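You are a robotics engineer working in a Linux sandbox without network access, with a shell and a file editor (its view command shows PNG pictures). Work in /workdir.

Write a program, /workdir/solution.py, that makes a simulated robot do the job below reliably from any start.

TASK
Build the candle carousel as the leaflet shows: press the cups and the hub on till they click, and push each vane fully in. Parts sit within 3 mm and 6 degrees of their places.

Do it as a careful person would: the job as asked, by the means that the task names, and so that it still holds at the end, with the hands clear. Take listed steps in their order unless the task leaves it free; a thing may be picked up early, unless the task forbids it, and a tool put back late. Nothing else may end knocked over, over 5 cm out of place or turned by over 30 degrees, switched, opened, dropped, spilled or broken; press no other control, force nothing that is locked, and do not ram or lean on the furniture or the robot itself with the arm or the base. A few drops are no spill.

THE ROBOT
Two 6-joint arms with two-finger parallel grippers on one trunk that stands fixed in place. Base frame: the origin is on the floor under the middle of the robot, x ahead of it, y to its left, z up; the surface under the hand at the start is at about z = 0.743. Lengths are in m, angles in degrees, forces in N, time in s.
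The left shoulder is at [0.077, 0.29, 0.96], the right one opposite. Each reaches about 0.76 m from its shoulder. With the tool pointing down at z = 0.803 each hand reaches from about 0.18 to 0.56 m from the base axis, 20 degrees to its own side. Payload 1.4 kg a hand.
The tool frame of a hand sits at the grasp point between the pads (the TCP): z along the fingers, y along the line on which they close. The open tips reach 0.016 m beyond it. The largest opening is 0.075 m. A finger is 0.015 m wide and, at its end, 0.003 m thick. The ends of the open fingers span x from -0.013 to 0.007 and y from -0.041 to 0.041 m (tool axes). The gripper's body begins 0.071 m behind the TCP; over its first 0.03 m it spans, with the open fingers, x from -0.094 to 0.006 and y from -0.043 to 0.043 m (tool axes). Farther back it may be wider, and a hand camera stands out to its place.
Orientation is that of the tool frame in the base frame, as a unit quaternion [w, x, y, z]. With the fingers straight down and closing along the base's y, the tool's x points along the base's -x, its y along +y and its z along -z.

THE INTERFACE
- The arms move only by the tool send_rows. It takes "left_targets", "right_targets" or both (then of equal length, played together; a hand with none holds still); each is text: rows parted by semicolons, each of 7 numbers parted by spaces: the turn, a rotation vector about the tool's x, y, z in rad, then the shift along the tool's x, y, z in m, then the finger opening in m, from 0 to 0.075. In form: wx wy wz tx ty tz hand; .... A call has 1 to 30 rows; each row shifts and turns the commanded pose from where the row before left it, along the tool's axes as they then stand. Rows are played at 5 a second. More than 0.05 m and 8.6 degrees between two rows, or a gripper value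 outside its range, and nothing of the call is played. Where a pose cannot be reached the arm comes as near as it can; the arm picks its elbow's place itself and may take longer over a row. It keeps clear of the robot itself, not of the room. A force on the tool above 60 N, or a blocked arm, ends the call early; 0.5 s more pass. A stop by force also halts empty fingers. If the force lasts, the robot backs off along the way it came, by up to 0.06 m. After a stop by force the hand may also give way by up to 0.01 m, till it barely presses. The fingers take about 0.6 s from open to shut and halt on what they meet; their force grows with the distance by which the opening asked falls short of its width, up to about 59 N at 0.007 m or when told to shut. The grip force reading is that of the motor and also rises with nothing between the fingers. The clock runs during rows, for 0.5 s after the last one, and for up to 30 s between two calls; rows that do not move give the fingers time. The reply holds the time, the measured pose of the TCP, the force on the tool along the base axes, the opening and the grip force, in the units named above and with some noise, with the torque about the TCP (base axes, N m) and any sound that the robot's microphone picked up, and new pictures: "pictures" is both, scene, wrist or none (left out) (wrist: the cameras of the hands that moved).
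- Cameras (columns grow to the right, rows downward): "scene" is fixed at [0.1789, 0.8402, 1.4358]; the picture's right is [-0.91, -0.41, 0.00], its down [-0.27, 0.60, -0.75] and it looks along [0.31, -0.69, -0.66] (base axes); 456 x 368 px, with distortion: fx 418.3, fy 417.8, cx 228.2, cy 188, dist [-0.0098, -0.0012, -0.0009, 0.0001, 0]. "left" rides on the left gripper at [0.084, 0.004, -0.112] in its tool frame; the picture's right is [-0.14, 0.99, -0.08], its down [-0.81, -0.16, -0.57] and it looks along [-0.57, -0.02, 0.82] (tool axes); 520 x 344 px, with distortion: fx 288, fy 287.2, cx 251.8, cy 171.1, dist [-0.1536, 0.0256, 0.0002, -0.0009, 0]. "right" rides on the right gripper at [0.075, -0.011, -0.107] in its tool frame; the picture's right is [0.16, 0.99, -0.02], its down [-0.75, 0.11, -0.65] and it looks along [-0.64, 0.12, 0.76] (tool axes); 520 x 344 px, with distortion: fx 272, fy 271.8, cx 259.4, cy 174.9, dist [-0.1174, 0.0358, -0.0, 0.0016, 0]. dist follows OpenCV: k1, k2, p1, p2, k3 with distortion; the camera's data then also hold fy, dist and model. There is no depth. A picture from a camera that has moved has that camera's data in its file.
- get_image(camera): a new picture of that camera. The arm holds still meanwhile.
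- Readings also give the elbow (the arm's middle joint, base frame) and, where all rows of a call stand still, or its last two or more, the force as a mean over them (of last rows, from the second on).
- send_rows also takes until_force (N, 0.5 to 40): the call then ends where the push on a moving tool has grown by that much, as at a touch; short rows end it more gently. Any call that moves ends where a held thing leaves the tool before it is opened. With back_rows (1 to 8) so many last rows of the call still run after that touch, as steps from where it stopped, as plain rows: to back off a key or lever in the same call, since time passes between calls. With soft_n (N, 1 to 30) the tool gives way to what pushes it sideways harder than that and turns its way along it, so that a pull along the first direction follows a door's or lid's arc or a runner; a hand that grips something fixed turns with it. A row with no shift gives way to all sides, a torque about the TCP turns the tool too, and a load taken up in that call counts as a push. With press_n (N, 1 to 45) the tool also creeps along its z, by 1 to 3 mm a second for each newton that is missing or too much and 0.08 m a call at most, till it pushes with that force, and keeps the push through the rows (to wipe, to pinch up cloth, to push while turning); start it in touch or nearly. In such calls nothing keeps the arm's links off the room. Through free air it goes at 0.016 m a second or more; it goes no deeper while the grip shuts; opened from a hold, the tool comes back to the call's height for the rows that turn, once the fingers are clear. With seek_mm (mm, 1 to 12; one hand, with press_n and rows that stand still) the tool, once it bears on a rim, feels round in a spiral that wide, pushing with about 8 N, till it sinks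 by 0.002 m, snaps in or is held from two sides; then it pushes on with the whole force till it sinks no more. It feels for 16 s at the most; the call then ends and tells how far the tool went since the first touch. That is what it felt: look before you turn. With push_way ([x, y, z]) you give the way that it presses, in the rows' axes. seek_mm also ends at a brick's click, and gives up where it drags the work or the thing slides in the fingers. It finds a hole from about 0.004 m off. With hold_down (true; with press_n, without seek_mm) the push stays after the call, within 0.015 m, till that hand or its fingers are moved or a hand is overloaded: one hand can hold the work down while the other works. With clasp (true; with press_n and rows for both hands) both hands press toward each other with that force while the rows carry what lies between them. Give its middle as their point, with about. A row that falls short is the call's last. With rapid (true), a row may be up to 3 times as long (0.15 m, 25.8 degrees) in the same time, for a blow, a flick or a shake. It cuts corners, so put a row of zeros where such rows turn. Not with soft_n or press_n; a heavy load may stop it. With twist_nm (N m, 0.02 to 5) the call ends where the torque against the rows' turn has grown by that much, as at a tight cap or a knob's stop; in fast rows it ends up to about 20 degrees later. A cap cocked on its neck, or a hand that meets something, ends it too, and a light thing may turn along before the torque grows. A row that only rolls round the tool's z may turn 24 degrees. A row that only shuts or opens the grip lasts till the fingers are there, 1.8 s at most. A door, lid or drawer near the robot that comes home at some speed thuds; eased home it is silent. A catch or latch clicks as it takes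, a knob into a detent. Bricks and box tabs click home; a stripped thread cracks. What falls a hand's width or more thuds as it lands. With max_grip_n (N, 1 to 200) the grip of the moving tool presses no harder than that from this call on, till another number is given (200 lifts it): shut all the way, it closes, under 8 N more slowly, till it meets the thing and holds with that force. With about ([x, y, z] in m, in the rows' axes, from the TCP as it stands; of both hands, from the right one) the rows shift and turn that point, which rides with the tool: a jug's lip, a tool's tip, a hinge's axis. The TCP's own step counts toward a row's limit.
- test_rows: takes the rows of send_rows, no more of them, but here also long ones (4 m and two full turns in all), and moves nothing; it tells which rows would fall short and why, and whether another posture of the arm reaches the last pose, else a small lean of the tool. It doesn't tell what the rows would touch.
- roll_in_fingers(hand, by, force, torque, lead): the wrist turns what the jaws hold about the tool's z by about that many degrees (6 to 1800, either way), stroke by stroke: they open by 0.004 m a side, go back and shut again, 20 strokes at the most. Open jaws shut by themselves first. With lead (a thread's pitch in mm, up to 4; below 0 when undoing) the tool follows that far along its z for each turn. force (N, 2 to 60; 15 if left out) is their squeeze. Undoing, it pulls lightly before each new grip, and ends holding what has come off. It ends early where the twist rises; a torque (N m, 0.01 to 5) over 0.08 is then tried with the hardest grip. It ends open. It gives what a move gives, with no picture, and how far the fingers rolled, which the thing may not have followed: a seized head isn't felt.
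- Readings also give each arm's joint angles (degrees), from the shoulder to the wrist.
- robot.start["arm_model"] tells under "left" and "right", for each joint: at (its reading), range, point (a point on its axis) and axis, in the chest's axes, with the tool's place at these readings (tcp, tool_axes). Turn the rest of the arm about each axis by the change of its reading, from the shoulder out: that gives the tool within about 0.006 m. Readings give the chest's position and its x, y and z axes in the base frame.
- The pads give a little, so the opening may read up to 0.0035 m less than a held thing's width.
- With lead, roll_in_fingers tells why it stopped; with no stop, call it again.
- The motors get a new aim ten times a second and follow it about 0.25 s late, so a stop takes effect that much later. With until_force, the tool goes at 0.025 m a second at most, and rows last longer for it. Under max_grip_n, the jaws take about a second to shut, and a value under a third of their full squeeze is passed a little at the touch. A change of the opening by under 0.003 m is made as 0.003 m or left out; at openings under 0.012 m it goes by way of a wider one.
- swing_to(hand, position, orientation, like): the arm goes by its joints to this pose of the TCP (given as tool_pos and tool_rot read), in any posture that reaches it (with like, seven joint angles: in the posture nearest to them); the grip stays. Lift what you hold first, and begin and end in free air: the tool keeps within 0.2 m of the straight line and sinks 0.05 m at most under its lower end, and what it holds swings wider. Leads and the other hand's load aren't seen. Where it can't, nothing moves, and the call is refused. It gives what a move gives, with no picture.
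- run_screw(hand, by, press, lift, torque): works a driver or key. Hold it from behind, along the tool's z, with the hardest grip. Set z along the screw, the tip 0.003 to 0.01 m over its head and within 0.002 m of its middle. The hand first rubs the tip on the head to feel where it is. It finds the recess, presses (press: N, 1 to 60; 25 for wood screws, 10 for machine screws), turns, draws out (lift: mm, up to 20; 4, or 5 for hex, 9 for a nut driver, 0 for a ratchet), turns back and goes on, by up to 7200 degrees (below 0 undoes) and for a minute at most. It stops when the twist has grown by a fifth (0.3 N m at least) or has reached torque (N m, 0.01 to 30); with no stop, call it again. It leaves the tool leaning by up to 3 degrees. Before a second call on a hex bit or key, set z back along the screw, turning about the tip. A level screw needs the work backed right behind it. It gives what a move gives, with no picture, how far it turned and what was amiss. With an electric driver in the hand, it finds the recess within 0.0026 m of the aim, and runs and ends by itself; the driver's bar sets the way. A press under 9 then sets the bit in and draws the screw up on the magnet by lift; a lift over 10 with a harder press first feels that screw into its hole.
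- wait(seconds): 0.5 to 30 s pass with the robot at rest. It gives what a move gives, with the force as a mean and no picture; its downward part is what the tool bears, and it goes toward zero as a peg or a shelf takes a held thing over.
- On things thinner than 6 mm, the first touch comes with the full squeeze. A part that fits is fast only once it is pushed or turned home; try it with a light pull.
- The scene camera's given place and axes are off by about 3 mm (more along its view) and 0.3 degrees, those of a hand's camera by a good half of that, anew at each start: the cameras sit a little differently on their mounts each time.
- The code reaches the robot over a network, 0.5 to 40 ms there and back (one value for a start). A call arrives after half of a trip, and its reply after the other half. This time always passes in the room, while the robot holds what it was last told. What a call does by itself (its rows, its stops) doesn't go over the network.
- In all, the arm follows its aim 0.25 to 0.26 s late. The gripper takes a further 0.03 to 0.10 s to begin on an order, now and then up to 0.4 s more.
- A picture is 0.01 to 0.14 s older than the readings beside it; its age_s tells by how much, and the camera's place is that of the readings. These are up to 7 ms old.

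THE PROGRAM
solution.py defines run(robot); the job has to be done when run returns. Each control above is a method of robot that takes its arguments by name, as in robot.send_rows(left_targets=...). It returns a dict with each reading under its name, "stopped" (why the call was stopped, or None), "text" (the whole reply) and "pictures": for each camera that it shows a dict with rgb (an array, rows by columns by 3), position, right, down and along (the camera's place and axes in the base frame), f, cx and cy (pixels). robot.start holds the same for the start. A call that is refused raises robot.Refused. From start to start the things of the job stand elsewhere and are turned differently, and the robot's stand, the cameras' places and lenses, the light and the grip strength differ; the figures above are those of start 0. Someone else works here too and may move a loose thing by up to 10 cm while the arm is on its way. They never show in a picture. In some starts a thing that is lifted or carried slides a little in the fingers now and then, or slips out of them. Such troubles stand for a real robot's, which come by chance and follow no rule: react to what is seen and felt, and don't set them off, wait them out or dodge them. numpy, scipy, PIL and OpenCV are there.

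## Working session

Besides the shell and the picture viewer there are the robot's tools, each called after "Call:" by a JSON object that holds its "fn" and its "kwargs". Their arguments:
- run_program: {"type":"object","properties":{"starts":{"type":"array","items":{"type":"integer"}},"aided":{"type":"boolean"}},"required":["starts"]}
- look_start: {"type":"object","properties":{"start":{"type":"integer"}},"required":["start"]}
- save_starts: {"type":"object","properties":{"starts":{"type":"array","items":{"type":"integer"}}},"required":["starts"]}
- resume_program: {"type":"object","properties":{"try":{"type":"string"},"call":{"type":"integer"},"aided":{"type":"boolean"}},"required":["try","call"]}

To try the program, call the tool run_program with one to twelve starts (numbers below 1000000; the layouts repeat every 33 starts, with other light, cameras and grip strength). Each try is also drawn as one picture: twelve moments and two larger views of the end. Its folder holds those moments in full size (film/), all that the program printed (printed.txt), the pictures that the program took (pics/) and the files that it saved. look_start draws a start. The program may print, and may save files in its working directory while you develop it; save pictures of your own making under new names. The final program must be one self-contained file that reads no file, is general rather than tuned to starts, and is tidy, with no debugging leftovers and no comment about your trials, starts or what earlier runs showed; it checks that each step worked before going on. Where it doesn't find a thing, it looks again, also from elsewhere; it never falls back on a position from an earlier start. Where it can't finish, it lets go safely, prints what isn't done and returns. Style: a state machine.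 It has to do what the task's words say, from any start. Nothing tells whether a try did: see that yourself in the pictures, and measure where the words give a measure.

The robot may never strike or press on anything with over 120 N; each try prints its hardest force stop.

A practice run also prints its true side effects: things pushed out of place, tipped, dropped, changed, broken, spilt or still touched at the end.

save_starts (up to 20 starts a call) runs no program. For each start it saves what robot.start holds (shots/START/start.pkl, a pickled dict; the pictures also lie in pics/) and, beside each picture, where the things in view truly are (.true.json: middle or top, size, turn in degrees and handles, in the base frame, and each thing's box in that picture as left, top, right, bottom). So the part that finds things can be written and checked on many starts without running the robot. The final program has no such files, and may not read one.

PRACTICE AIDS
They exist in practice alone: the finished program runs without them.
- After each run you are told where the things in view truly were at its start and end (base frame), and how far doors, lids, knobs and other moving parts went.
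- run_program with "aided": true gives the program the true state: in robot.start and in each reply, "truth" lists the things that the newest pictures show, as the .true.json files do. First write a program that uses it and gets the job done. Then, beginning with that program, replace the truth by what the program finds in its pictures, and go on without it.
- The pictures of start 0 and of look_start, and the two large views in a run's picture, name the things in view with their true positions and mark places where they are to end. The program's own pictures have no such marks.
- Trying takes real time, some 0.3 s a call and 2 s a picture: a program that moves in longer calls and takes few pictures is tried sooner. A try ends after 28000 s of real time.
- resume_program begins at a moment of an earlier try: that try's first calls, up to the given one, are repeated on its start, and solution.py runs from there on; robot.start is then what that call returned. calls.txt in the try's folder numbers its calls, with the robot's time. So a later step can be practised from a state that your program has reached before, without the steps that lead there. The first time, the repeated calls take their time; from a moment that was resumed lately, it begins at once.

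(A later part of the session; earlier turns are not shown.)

```bash
cd /workdir; cat src/i_task.py
```

```text
# ---------------------------------------------------------------------------
# The state machine. Each state is a method that returns the next state.
# ---------------------------------------------------------------------------

PATIENCE = 10
MOST_JOBS = 110
MOST_TOURS = 4
MOST_PRODS = 14
LIGHT_PUSH = 1.5


class Builder:
    def __init__(self, robot):
        self.bench = Bench(robot)
        self.planner = Planner(self.bench)
        self.job, self.arm, self.part = None, None, None
        self.seat, self.spin, self.watched, self.caught = None, None, [], False
        self.setbacks, self.jobs, self.misses, self.tours, self.prods = 0, 0, 0, 0, 0
        self.slack, self.proud = [], []

    def run(self):
        state = self.survey
        while state:
            try:
                state = state()
            except Setback as setback:
                print(f"Setback in '{state.__name__}': {setback}")
                self.setbacks += 1
                state = None if state == self.finish else self.recover if self.setbacks < PATIENCE + 3 else self.finish
        undone = [f"{count} x {kind} not fitted" for kind, count in self.bench.undone().items()]
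        undone += [f"a {part.kind} is not fully home" for part in self.proud]
        print(f"Not done: {', '.join(undone)}." if undone else "The carousel is built.")

    def go_on(self):
        return self.carry if self.arm and self.arm.held else self.choose

    # Looking and choosing

    def survey(self):
        bench = self.bench
        self.tours += 1
        if self.tours > MOST_TOURS:
            self.setbacks, bench.unseen_height = max(self.setbacks, PATIENCE), 0.0
            return self.go_on()
        overview = Overview(bench.tour(8 * DEG * (self.tours > 1)))
        if bench.foot:
            bench.find_foot(overview)
        else:
            bench.get_bearings(overview)
        if not bench.foot or bench.foot in bench.astray():
            return self.survey
        for kind, fitting in FITTINGS.items():
            while len(bench.all(kind)) < fitting.count and bench.trace(kind, overview):
                pass
        bench.unseen_height = 0.0
        return self.go_on()

    def search(self):
        """Find a part that is not where it was, with the hands kept above it wherever it may be."""
        bench, part, views = self.bench, self.bench.astray()[0], []
        place = np.array([*part.middle()[:2], bench.table])
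        bench.unseen_height = np.ptp(np.concatenate([member.skin() for member in part.family()])[:, 2])
        if part is bench.foot:
            self.planner.site = None
        else:
            bench.parts.remove(part)
        for arm in bench.arms:
            bench.rise(arm, max(bench.table + bench.unseen_height + 0.05 - arm.tool[2, 3], 0))
        for arm in bench.nearest_arms(place):
            views += bench.look_around(arm, place, 0.3, (60, 60, 60))
            overview = Overview(views, place[:2] - 0.25, place[:2] + 0.25)
            bench.miss(part)
            if bench.find_foot(overview) if part is bench.foot else bench.trace(part.kind, overview):
                bench.unseen_height = 0.0
                return self.search if bench.astray() else self.go_on()
        return self.survey

    def choose(self):
        bench = self.bench
        kind = bench.next_kind()
        self.jobs += 1
        if self.jobs > MOST_JOBS or self.setbacks >= PATIENCE:
            return self.finish
        if bench.astray():
            return self.search
        if not kind and not self.slack:
            return self.audit
        self.planner.whim, bench.daring = min(0.3 * self.setbacks + 0.04 * self.prods, 1.0), 0.0
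        self.job = self.planner.prod(self.slack) if self.slack else None
        if not self.job and not bench.loose(kind):
            return self.survey if kind else self.finish
        self.job = self.job or bench.dare(self.planner.next_job, kind)
        if not self.job:
            bench.miss(bench.loose(kind)[0])
            raise Setback(f"no way to fit a {kind}")
        self.arm, self.part = self.job.arm, self.job.part
        self.seat, self.misses, self.watched = self.job.goal if self.job.manner == "carry" else None, 0, []
        return self.prod if self.job.manner == "prod" else self.approach

    # Taking and moving a part

    def approach(self):
        bench, arm, part, grip = self.bench, self.arm, self.part, self.job.grip
        bench.rest(arm.other)
        arm.spread()
        views = bench.look_at(arm, (part.pose @ grip.tool)[:3, 3], distance=0.22) if not part.seat else []
        bench.confirm(part, views, 4)
        arm.opening = grip.opening
        bench.move(arm, part.pose @ grip.tool @ BACK)
        views.append(bench.look(arm))
        bench.confirm(part, views, 3)
        arm.glide(part.pose @ grip.tool @ between(np.eye(4), BACK, 0.4))
        views.append(arm.look())
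        bench.confirm(part, views, 2)
        if arm.settle(part.pose @ grip.tool) > 7 * MM and self.job.manner == "carry":
            raise Setback(f"the hand does not get to the {part.kind}")
        return {"rake": self.rake, "twirl": self.twirl}.get(self.job.manner, self.grasp)

    def grasp(self):
        arm, part = self.arm, self.part
        if self.job.grip.sink:
            arm.glide(nudged(part.pose @ self.job.grip.tool, -self.job.grip.sink * EZ), 2 * MM)
        arm.shut(self.job.grip.squeeze)
        self.take()
        return self.lift if self.job.manner == "carry" else self.slide

    def take(self):
        """Make sure that the fingers have closed on the part."""
        arm, part = self.arm, self.part
        if not -5.5 * MM < arm.width - self.job.grip.width < 4 * MM or self.empty():
            self.bench.miss(part)
            raise Setback(f"the fingers closed to {arm.width / MM:.0f} mm, which does not suit the {part.kind}")
        arm.held, arm.hold = part, inverse(arm.tool) @ part.pose

    def empty(self):
        return self.arm.width < 0.3 * self.job.grip.width

    def slide(self):
        """Move the foot just clear of the table, since the fingers slip round its needle while it drags."""
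        arm, height = self.arm, self.arm.tool[2, 3]
        path = arm.calibration.posture(pose(6 * MM * EZ) @ line(self.part.pose, self.job.goal, 6 * MM) @ inverse(arm.hold))[0]
        for pull in np.outer(range(1, 10), EZ):
            arm.follow(path[[0, 0]], pull)
            if arm.tool[2, 3] > height + 3.5 * MM:
                break
        arm.follow(path, pull)
        arm.follow(path[[-1, -1]], pull / 2)
        arm.settle(self.job.goal @ inverse(arm.hold), 2 * MM, 3)
        self.leave_at([*self.part.place[:2], self.job.goal[2, 3]])
        return self.release

    def twirl(self):
        """Turn the spindle by a light and brief grip, since fitted vanes creep outward while it is touched."""
        arm = self.arm
        arm.shut(LIGHT_SQUEEZE, 1)
        self.take()
        arm.follow(arm.calibration.posture(line(self.part.pose, self.job.goal, 20 * MM)[1:] @ inverse(arm.hold))[0])
        self.leave_at(self.job.goal[:3, 3])
        return self.release

    def leave_at(self, place):
        """A part that was slid or twirled has turned with the hand, but does not keep the hand's lean."""
        self.arm.held, self.part.pose = None, pose(place, EZ * heading(self.part.pose[:3, 0]))

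    def rake(self):
        """Draw a vane nearer by its far edge, pressing down so that the slanting fingers do not ride up over it."""
        arm, (stroke, end) = self.arm, self.job.goal
        path = line(arm.tool, nudged(arm.tool, stroke + (HOOK_ROOM + 8 * MM) * unit(stroke)), 5 * MM)[1:]
        arm.follow(arm.calibration.posture(path)[0], LIGHT_PUSH * np.tan(tilt_of(arm.tool)) * EZ)
        self.part.pose = end
        return self.release

    def prod(self):
        """Push vanes home. Any touch turns the fan a little and shakes the other vanes outward, so the touches are few and brief."""
        bench, hub, planned = self.bench, self.part, self.part.pose
        self.prods += 1
        for prods in self.job.goal:
            bench.rest(prods[0].arm.other)
            for arm, _, start, _ in prods:
                arm.shut(FULL_SQUEEZE, 1)
                bench.move(arm, start @ BACK)
            views, leads = bench.showing(hub, [prod.arm.look() for prod in prods]), []
            if views and fit({hub: freedoms((1, 1, 1), (0, 0, 3))}, views, bench.besides(hub))[0] < 0.3:
                return self.audit
            for arm, vane, start, stroke in prods:
                start = nudged(start, carry(hub.pose @ inverse(planned) @ start, PINCH) - carry(start, PINCH))
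                arm.settle(start, 2 * MM)
                leads.append(arm.leads(arm.calibration.posture(pose([stroke, stroke, stroke + 15 * MM * vane.seat.outward]) @ start)[0]))
            prods[0].arm.drive(*leads)
            for arm, vane, _, _ in prods:
                vane.pose = vane.seat.pose
                self.slack.remove(vane)
                self.withdraw(arm)
        return self.choose if self.slack else self.audit

    def lift(self):
        self.arm.glide(nudged(self.arm.tool, 20 * MM * EZ), 6 * MM)
        self.bench.rise(self.arm, 0.07)
        return self.carry

    def check_hold(self, views):
        """See how the part sits in the fingers; it may have slid or turned between the pads."""
        arm, part = self.arm, self.part
        if self.empty():
            raise Setback(f"the {part.kind} has left the fingers")
        trials, above = [], part.skin()[:, 2].max() - carry(arm.tool, PINCH)[2]
        for sunk, doubt in [(0, 2), *itertools.product(np.arange(0, max(above, MM), 18 * MM)[:3], [6])]:
            trial = Part(part.kind, nudged(part.pose, -sunk * EZ), part.scale)
            ways = freedoms((doubt, 1.5, doubt), np.multiply((1.5, doubt, 1.5), self.job.grip.swivels), axes=arm.tool[:3, :3])
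            trials.append((0.04 * len(trials) - fit({trial: ways}, views, self.bench.besides(part))[0], trial))
        part.pose = cheapest(trials).pose
        arm.hold = inverse(arm.tool) @ part.pose

    def carry(self):
        bench, arm, part = self.bench, self.arm, self.part
        self.check_hold([bench.look(arm)])
        bench.rest(arm.other)
        grips = [self.job.grip._replace(tool=inverse(arm.hold), cost=0)]
        cost, _, self.spin = seating(bench.space(arm), self.seat, grips)
        if cost >= NEVER or self.misses > 3 or self.setbacks >= PATIENCE:
            way = bench.dare(self.planner.way_down, arm, grips)
            if not way:
                raise Setback(f"no place for the {part.kind}")
            self.seat, self.spin = way
            self.setbacks += 1
        else:
            bench.check()
        bench.move(arm, self.over_seat(self.seat.depth + HOVER))
        return self.sight if self.seat.base else self.set_down

    def set_down(self):
        self.check_hold([self.arm.look()])
        self.arm.settle(self.over_seat(10 * MM), 2 * MM)
        self.arm.glide(self.over_seat(-3 * MM), 2 * MM)
        return self.release

    # Fitting it

    def over_seat(self, out):
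        """The tool's pose with the part this far out of its seat."""
        return nudged(self.seat.pose @ self.spin, out * self.seat.outward) @ inverse(self.arm.hold)

    def way_left(self):
        """How far the part is out of its seat. Under a push the arm gives more than its motors tell."""
        return self.seat.way_left(self.part) + GIVE * self.arm.pushing

    def sight(self):
        bench, arm, base = self.bench, self.arm, self.seat.base
        views = [bench.look(arm)]
        bench.check()
        self.caught, arm.claims = False, [arm.calibration.posture(self.over_seat(0))[0]]
        try:
            watching = bench.look_at(arm.other, self.seat.entrance, views + self.watched[-1:], 0.17, 25 * DEG, [self.seat.outward])
        finally:
            arm.claims = []
        self.watched += watching
        views += watching
        self.check_hold(views)
        if self.part.kind in ("candle", "fir"):
            fit({bench.foot: freedoms((3, 3, 1), (0, 0, 2))}, views, bench.besides(bench.foot), 1.5 * MM)
        if base.kind == "hub" or self.part.kind == "fir":
            follow_turn(base, views, bench.besides(base))
        if fit({base: freedoms((3, 3, 2), (0, 0, 2))}, views, bench.besides(base), 1.5 * MM)[0] < 0.3:
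            bench.miss(base)
        bench.check()
        return self.align

    def measure(self, base_doubt, doubt):
        """Fit the part and its base to the pictures of both hands. Tells how well the part shows."""
        arm, part, base = self.arm, self.part, self.seat.base
        views = [arm.look()] + ([arm.other.look()] if self.watched else [])
        ways = {base: freedoms((base_doubt, base_doubt, 1), (0, 0, 0.3 if base.kind == "foot" else base_doubt)),
                part: freedoms([doubt] * 3, [doubt * self.job.grip.swivels] * 3)}
        scores = fit(ways, views, self.bench.parts + self.bench.arms, 1.5 * MM)
        arm.hold = inverse(arm.tool) @ part.pose if arm.held else arm.hold
        return scores[1]

    def align(self):
        """Bring the part close over the mouth of its seat. Each fit starts from the same hold, so that errors do not add up."""
        arm, part, seat, hold = self.arm, self.part, self.seat, self.arm.hold
        for clearance in (12, 5, 4, 4):
            arm.settle(self.over_seat(seat.depth + clearance * MM), (0.6 + 0.1 * clearance) * MM, 3)
            expected, part.pose = part.place - seat.mouth, arm.tool @ hold
            if self.measure(1.5, 1.5) < 0.25:
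                raise Setback(f"the {part.kind} does not show over its seat")
            if clearance < 10 and length(part.place - seat.mouth - expected) < 1.2 * MM:
                break
        arm.settle(self.over_seat(seat.depth + 3 * MM), 0.6 * MM)
        if self.way_left() > seat.depth + 15 * MM:
            self.bench.miss(seat.base)
        self.bench.check()
        arm.sounds = ""
        return self.insert

    def sway(self):
        """How far the part follows when it is drawn from side to side under a light push."""
        aside, places = ring(self.arm.bearing(self.part.place) + 90 * DEG), []
        for shifts in ((3, 6, 8), (5, 2, -1, -4, -6, -8), (0, 0)):
            self.arm.rub(self.over_seat(self.seat.depth), -LIGHT_PUSH * EZ, np.outer(shifts, aside * MM))
            places.append(self.part.place @ aside)
        return places[0] - places[1]

    def rub(self):
        shifts = strokes(5 * MM, 20, 0) if self.part.kind == "vane" else strokes(8.5 * MM, 50, 0.15)
        self.arm.rub(self.over_seat(self.way_left()), -LIGHT_PUSH * self.seat.outward, shifts @ self.seat.axes)

    def has_caught(self):
        """A cup hardly sinks before it clicks, but its stud keeps it from swaying. The hub gives way to a vane that has not gone in."""
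        if self.part.kind == "cup":
            return self.sway() < 9 * MM
        if self.part.kind == "vane":
            self.measure(3, 0.5)
        return self.way_left() < self.seat.depth - 4 * MM

    def insert(self):
        """Bring the part into the mouth of its seat, rubbing it about if it comes to stand on the rim."""
        for rubbing in (False, True):
            if rubbing:
                self.rub()
            self.arm.glide(self.over_seat(max(self.seat.depth - (8 + 3 * rubbing) * MM, -2 * MM * rubbing)), 1.5 * MM)
            self.caught = self.has_caught()
            if self.caught:
                return self.slide_in if self.part.kind == "vane" else self.lower
        return self.back_out

    def slide_in(self):
        self.arm.glide(self.over_seat(-3 * MM), 2 * MM)
        self.measure(3, 0.5)
        if self.way_left() > 5 * MM:
            self.rub()
            self.measure(3, 0.5)
        if self.way_left() > 10 * MM:
            return self.back_out
        self.arm.glide(self.over_seat(self.way_left() + MM), 1.5 * MM)
        return self.release

    def lower(self):
        arm, part = self.arm, self.part
        part.pose = nudged(part.pose, (self.seat.mouth - part.place) * (1, 1, 0))
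        arm.hold = inverse(arm.tool) @ part.pose
        out = self.way_left()
        while out > 0 and self.way_left() < out + 3 * MM:
            out = max(out - 6 * MM, 0)
            arm.glide(self.over_seat(out), 2 * MM)
        return self.press

    def is_home(self):
        if FITTINGS[self.part.kind].clicks:
            return "snap" in self.arm.sounds or "click" in self.arm.sounds
        return self.way_left() < 3.4 * MM

    def work_in(self, force):
        """Push on the part, and rock it if that is not enough. Tells how far it went."""
        arm, before = self.arm, self.way_left()
        steady = min(force, arm.lasting_push(arm.posture))
        surge = np.interp(range(10), (3, 5, 6, 8), (steady, force, force, steady))
        for forces, rocking in (([steady] * 3, 0), (surge, np.clip(0.025 * force, 0.15, 0.3 + 0.2 * min(self.misses, 2))), ([steady] * 2, 0)):
            arm.push(self.over_seat(max(self.way_left(), 0)), forces, rocking)
            if self.is_home() and not rocking:
                break
        return before - self.way_left()

    def press(self):
        if FITTINGS[self.part.kind].clicks:
            self.watched = []
            self.bench.rest(self.arm.other)
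        for force in (5, 12, 20, 28, 35, 42, 48, 54) if FITTINGS[self.part.kind].clicks else (4, 7, 12, 18):
            while self.work_in(force) > 4 * MM and not self.is_home():
                pass
            if self.is_home():
                self.arm.ease()
                return self.release
        self.arm.ease()
        return self.back_out

    def base_clings(self, rise):
        """Whether a light base has come along with the part that was raised off it."""
        base = self.seat.base
        trial, views = Part(base.kind, base.pose, base.scale), [self.arm.look()]
        for doubt in (0.4 * rise / MM, 1.5):
            share = fit({trial: freedoms((3, 3, doubt), (doubt / 3, doubt / 3, 1))}, views, self.bench.besides(base))[0]
        return share > 0.4 and (trial.seats[base.seats.index(self.seat)].mouth - self.seat.mouth)[2] > rise / 2

    def back_out(self):
        """Draw the part out for a new try, unless it sits on its pin and only has to be pressed again."""
        arm, seat, clicks = self.arm, self.seat, FITTINGS[self.seat.kind].clicks
        print(f"The {self.part.kind} did not go home; trying again.")
        self.misses += 1
        if clicks and self.caught and (self.is_home() or self.misses % 3 and self.has_caught()):
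            return self.press
        if clicks and self.way_left() < seat.depth + 3 * MM:
            self.measure(5, 0.5)
            start = arm.tool
            arm.glide(nudged(start, (seat.depth + 7 * MM) * EZ), 1.5 * MM)
            self.caught = self.base_clings(arm.tool[2, 3] - start[2, 3])
            if self.caught:
                arm.glide(start, 1.5 * MM)
                return self.lower if self.misses < PATIENCE else self.finish
        self.caught = False
        arm.glide(nudged(arm.tool, (seat.depth + HOVER - self.way_left()) * seat.outward), 2 * MM)
        return self.sight if self.misses < 4 else self.carry

    def release(self):
        self.let_go(self.arm)
        if self.seat and self.seat.base:
            return self.inspect
        return self.audit if self.part.kind == "hub" and self.part.riders() else self.review

    def let_go(self, arm):
        arm.held = None
        if arm.opening == 0 and arm.width > 2 * MM:
            arm.fingers(arm.width + min(self.job.grip.room + MM, 14 * MM))
        self.withdraw(arm)

    def withdraw(self, arm):
        for share in (1, 0.6, 0.3):
            away = arm.tool @ between(np.eye(4), BACK, share)
            if arm.reaches(away, 0):
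                arm.glide(away, 6 * MM)
                return

    # Checking

    def review(self):
        """See where a part has come to stand that was set down, slid or turned."""
        bench, arm, part = self.bench, self.arm, self.part
        if self.seat:
            part.pose, part.shifts = self.seat.pose @ self.spin, part.shifts + 1
        views = [arm.look()]
        arm.spread()
        views += bench.look_at(arm, part.middle(), views, 0.22, 35 * DEG)
        follow_turn(part, views, bench.parts)
        bench.confirm(part, views, 4)
        return self.choose

    def inspect(self):
        """See whether the part has stayed in its seat with the fingers off it."""
        bench, part, seat = self.bench, self.part, self.seat
        if part.kind != "vane":
            part.pose = seat.pose @ self.spin
        if self.measure(2.5, 2.5) < 0.3 and not FITTINGS[part.kind].clicks:
            bench.confirm(part, bench.look_around(self.arm, part.middle(), 0.2, (50, 35)), 3)
        elif self.way_left() > 4 * MM and part.kind in ("candle", "spindle", "fir"):
            if self.misses < 4:
                return self.regrip
            self.proud.append(part)
        part.seat, seat.part, part.pose = seat, part, seat.pose @ self.spin
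        self.setbacks, self.tours, self.prods = 0, 1, 0
        print(f"A {part.kind} is fitted.")
        return self.audit if part.kind == "vane" else self.roll_call if bench.next_kind() == "hub" else self.choose

    def regrip(self):
        arm = self.arm
        arm.settle(self.part.pose @ inverse(arm.hold))
        arm.shut(self.job.grip.squeeze)
        arm.held = self.part
        return self.back_out

    def audit(self):
        """Look the fan over. Vanes that are close to falling out are pushed back at once, and at the end all are pushed home."""
        bench, hub = self.bench, self.bench.all("hub")[0]
        bench.measure_fan(hub)
        vanes, touches_ahead = hub.riders(), 1 if bench.undone() else 2
        self.proud = [part for part in self.proud if part.kind != "vane"] + [vane for vane in vanes if creep_of(vane) > 3 * MM]
        self.slack = [vane for vane in vanes if creep_of(vane) > max(10 * MM - touches_ahead * bench.looseness(vane), 5 * MM)]
        if self.prods >= (3 if bench.undone() else MOST_PRODS):
            self.slack = []
        elif not bench.undone() and not self.slack and max(map(creep_of, vanes)) > (2.1 + 0.07 * self.prods) * MM:
            self.slack = vanes
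        bench.check()
        return self.choose if bench.undone() or self.slack else self.roll_call

    def roll_call(self):
        """Make sure that the candles and firs still stand in their seats, before the fan is built over them and after."""
        bench, foot = self.bench, self.bench.foot
        views = [view for arm in bench.arms for view in bench.look_around(arm, foot.place + 0.06 * EZ, 0.3, (35, 35))]
        hubs = [(hub, hub.pose) for hub in bench.all("hub")]
        fit({foot: freedoms((8, 8, 1), (0, 0, 4))}, views, bench.besides(foot))
        follow_turn(bench.all("spindle")[0], views, bench.parts)
        for hub, at in hubs:
            hub.pose = at
        for part in bench.all("candle") + bench.all("fir"):
            trial, showing = Part(part.kind, part.pose, part.scale), bench.showing(part, views)
            if showing and fit({trial: freedoms((3, 3, 1), (1, 1, 1))}, showing, bench.besides(part))[0] < 0.3:
                bench.unseat(part)
        bench.check()
        return self.choose if bench.undone() else self.finish

    # Setbacks and the end

    def recover(self):
        bench, arm = self.bench, self.arm
        for each in bench.arms:
            each.relax()
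        if arm and arm.held and self.empty():
            bench.miss(arm.held)
            arm.held = None
        if arm and arm.held and self.seat:
            if self.seat.base and length(self.part.place - self.seat.mouth) < self.seat.depth + 15 * MM:
                return self.back_out
            self.misses += 1
            bench.rise(arm, HOVER)
        elif arm:
            self.arm = None
            self.let_go(arm)
        return self.survey if not bench.foot else self.search if bench.astray() else self.go_on()

    def finish(self):
        for arm in self.bench.arms:
            if arm.held:
                arm.relax()
                self.bench.rise(arm, min(self.bench.table + 7 * MM - arm.held.skin()[:, 2].min(), 0))
                self.let_go(arm)
        for arm in self.bench.arms:
            self.bench.rest(arm)


def run(robot):
    Builder(robot).run()
```

```bash
cd /workdir; for s in 127 129 130 136 139 140 141 142 143 145 146 185; do echo "== $s"; grep -n "true vanes" runs/067_start$s/dev.txt | tail -1; tail -2 runs/067_start$s/printed.txt; done; cat dev/hook.py
```

```text
== 127
853:      true vanes t2162  -139:1.3 -79:0.3 -19:1.2 41:1.2 101:1.3 161:1.4
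A vane is fitted.
The carousel is built.
== 129
973:      true vanes t3839  -138:2.2 -79:3.1 -19:2.2 41:2.0 102:3.0 161:1.3
A vane is fitted.
Not done: a vane is not fully home.
== 130
908:      true vanes t2503  -163:2.6 -103:2.3 -43:1.4 17:0.7 76:2.0 137:1.1
A vane is fitted.
The carousel is built.
== 136
883:      true vanes t2272  -145:1.2 -85:1.7 -25:1.7 35:1.0 95:1.4 155:0.8
A vane is fitted.
The carousel is built.
== 139
774:      true vanes t1963  -126:5.3 -66:1.5 -6:9.0 54:7.9 174:0.4
Setback in 'choose': no way to fit a vane
Not done: 1 x vane not fitted, a vane is not fully home, a vane is not fully home, a vane is not fully home.
== 140
830:      true vanes t2176  -133:1.1 -72:1.1 -12:1.7 48:1.5 108:1.5 168:0.5
A vane is fitted.
The carousel is built.
== 141
754:      true vanes t1925  -152:1.7 -92:1.6 -32:1.2 28:0.8 88:1.3 148:0.9
A vane is fitted.
The carousel is built.
== 142
815:      true vanes t2235  -128:0.5 -68:0.4 -8:0.7 52:0.6 112:2.6 172:0.6
A vane is fitted.
The carousel is built.
== 143
949:      true vanes t2395  -143:1.4 -83:0.9 -23:0.8 37:1.6 97:1.7 156:1.6
A vane is fitted.
The carousel is built.
== 145
832:      true vanes t2295  -153:1.5 -94:1.5 -34:1.5 27:0.3 86:0.9 146:0.4
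A vane is fitted.
The carousel is built.
== 146
880:      true vanes t2368  -147:1.1 -88:1.1 -28:1.0 32:0.8 92:0.9 152:0.2
A vane is fitted.
The carousel is built.
== 185
918:      true vanes t2691  -166:1.2 -106:1.3 -46:1.5 14:1.6 74:1.7 134:2.2
A vane is fitted.
The carousel is built.


import pickle, time, sys, traceback
np.set_printoptions(precision=1, suppress=True, linewidth=200)
OUT = open('dev.txt', 'w'); VF = open('views.pkl', 'wb'); NOW = dict(t=0, calls=0, views=0)
def say(*a): _print(*a, file=OUT, flush=True)
_print = print
def print(*a): _print(*a); say('##', *a)
def snapshot(B): return [(p.kind, p.pose, p.scale, p.seat and (B.parts.index(p.seat.base), p.seat.base.seats.index(p.seat))) for p in B.parts]
def vanes(T):
    T = T.get('things') if isinstance(T, dict) else T
    if not T: return
    at = lambda t: np.array(t['centre']) * 1000
    c = [at(t) for t in T if 'hub' in t['name']] or [at(t) for t in T if 'spindle' in t['name']]; V = [at(t) - c[0] for t in T if c and 'vane' in t['name'] and at(t)[2] > 900 and length((at(t) - c[0])[:2]) < 85]
    if len(V) >= 4:
        for _ in range(3):
            V = np.array(V); h = np.arctan2(V[:, 1], V[:, 0]); r = length(V[:, :2]); e = wrap(h - h[0], 60 * DEG)
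            V = V - [*np.linalg.lstsq(np.c_[-np.sin(h), np.cos(h), r], e * r, rcond=None)[0][:2], 0]
        V = list(V)
    if V: say('      true vanes t%.0f' % NOW['t'], 'hub' * any('hub' in t['name'] for t in T), *['%.0f:%.1f' % (heading(v) / DEG, length(v[:2]) - 65.6 * NOW['B'].bench.scale) for v in sorted(V, key=heading)])
def look(self):
    self.stay(1); r = self.robot.get_image(camera=self.side); v = View(r['pictures'][self.side], self); v.truth = r.get('truth'); v.number = NOW['views']; NOW['views'] += 1; NOW['calls'] += 1
    d = {k: x for k, x in v.__dict__.items() if k not in ('colour', 'free', 'calibration', 'rgb')}; d['side'] = self.side; d['parts'] = snapshot(NOW['B'].bench)
    d['other'] = (self.other.tool, self.other.width); pickle.dump(d, VF); VF.flush(); return v
Arm.look = look
_call = Arm._call
def call(self, name, **a):
    r = _call(self, name, **a); NOW['t'] = r['time_s']; NOW['calls'] += 1
    odd = {k: v for k, v in r.items() if k not in self.robot.start and 'mean' not in k and 'allow' not in k and k not in ('truth', 'stops so far')}
    if odd: say('   !!', r['time_s'], odd)
    return r
Arm._call = call
_fit = fit
def fit(doubts, views, *a, **k):
    who = sys._getframe(1).f_code.co_name; before = [p.pose for p in doubts]; s = _fit(doubts, views, *a, **k)
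    if who in ('confirm', 'measure', 'sight', 'check_hold', 'roll_call') or (who == 'likeness' and s[0] < 0.36 and sys._getframe(3).f_code.co_name in ('confirm', 'look')) or (who == 'find_standing' and NOW['views'] > 28):
        say('      fit', who, [v.number for v in views], *['%s %.2f %s %s' % (p.kind, x, (p.pose - b)[:3, 3] * 1000, rotvec_of(p.pose @ inverse(b)) / DEG) for p, b, x in zip(doubts, before, s)])
    return s
_push = Arm.push
def push(self, at, forces, rocking=0.0):
    _push(self, at, forces, rocking); say('      push %.0f %.1f left %.1f' % (max(forces), rocking, NOW['B'].way_left() * 1000), self.force)
Arm.push = push
_follow_turn = follow_turn
def follow_turn(part, views, others):
    b = part.pose; _follow_turn(part, views, others)
    if part.seats: say('      turn', part.kind, '%.1f' % (rotvec_of(part.pose @ inverse(b))[2] / DEG))
def wrap_state(name):
    f = getattr(Builder, name)
    def g(self):
        NOW['B'] = self; B = self.bench
        if name == 'choose':
            pickle.dump(dict(parts=snapshot(B), cals={a.side: a.calibration.values for a in B.arms}, site=self.planner.site, **{k: getattr(B, k) for k in ('clutter', 'table', 'scale', 'borders', 'rails')}), open('state_%d.pkl' % NOW['calls'], 'wb'))
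        n = f(self); x = ''
        if name == 'choose' and n == self.prod: x = 'PRODS ' + ' '.join('+'.join('%s%.0f' % (p.arm.side[0], heading(p.vane.seat.outward) / DEG) for p in t) for t in self.job.goal)
        elif name == 'choose' and n == self.approach:
            j = self.job; T = j.part.pose @ j.grip.tool; G = j.goal.pose if j.manner == 'carry' else T if j.manner == 'prod' else j.goal[1] if j.manner == 'rake' else j.goal
            x = 'JOB %s %s %s %s -> %s%s pitch %.0f cost %.1f' % (j.manner, j.arm.side, j.part.kind, j.part.place * 1000, G[:3, 3] * 1000, ' turn %.0f' % (rotvec_of(G @ inverse(j.part.pose))[2] / DEG) if j.manner in ('slide', 'twirl') else '', np.arccos(np.clip(-T[2, 2], -1, 1)) / DEG, j.grip.cost)
        elif name == 'grasp': x = 'width %.1f of %.1f' % (self.arm.width * 1000, self.job.grip.width * 1000)
        elif name == 'approach': x = 'miss %s' % ((inverse(self.part.pose @ self.job.grip.tool) @ self.arm.tool)[:3, 3] * 1000)
        elif name == 'audit': x = str(np.array([p.seat.way_left(p) for p in B.all('vane') if p.seat]) * 1000) + str(np.array([heading(p.seat.outward) for p in B.all('vane') if p.seat]) / DEG)
        elif name in ('search', 'survey'): x = 'parts %d' % len(B.parts)
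        elif name == 'carry': D = self.arm.hold @ self.job.grip.tool; x = 'hold %s %s' % ((carry(D, PINCH) - PINCH) * 1000, rotvec_of(D) / DEG)
        elif name in ('sight', 'align', 'insert', 'press', 'slide_in', 'lower'): x = rel(self)
        say(('' if name == 'choose' else '  ') + name, 't%.0f c%d' % (NOW['t'], NOW['calls']), x); return n
    g.__name__ = name; setattr(Builder, name, g)
def rel(b):
    S = b.seat.pose @ b.spin; D = inverse(S) @ b.part.pose; R = np.eye(3) if b.part.kind == 'vane' else S[:3, :3]
    return 'rel %s %s' % (R @ D[:3, 3] * 1000, R @ rotvec_of(D) / DEG)
_measure = Builder.measure
def measure(self, *a): s = _measure(self, *a); say('    seen', rel(self)); return s
Builder.measure = measure
_sway, _rub = Builder.sway, Builder.rub
def sway(self): r = rel(self); s = _sway(self); say('    sway %.1f' % (s * 1000), r); return s
def rub(self): r = rel(self); _rub(self); say('    rub', r, rel(self))
Builder.sway, Builder.rub = sway, rub
_audit = Builder.audit
def audit(self):
    if 'truth' in self.bench.arms[0].robot.start: say('   scene'); vanes(self.bench.arms[0].robot.get_image(camera='scene').get('truth')); NOW['calls'] += 1
    return _audit(self)
Builder.audit = audit
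for name in 'survey search choose approach grasp slide lift carry set_down sight align insert press slide_in lower roll_call twirl back_out release review inspect recover finish audit rake prod regrip'.split():
    if hasattr(Builder, name): wrap_state(name)
def resume(robot, path):
    S = pickle.load(open('/workdir/runs/' + path, 'rb')); robot.start['pictures'] = {s: robot.get_image(camera=s)['pictures'][s] for s in SIDES}; b = NOW['B'] = Builder(robot); B = b.bench
    for A in B.arms: A.calibration.adopt(S['cals'][A.side]); A.opening = min(A.width, WIDE_OPEN)
    B.parts = [Part(*p[:3]) for p in S['parts']]; b.planner.site = S['site']; b.tours = 1; B.foot = B.all('foot')[0]; B.unseen_height = 0.0
    for p, q in zip(B.parts, S['parts']):
        if q[3]: p.seat = B.parts[q[3][0]].seats[q[3][1]]; p.seat.part = p
    for k in ('clutter', 'table', 'scale', 'borders', 'rails'): setattr(B, k, S[k])
    survey = b.survey
    def first(): b.survey = survey; return b.choose
    b.survey = first; return b
```

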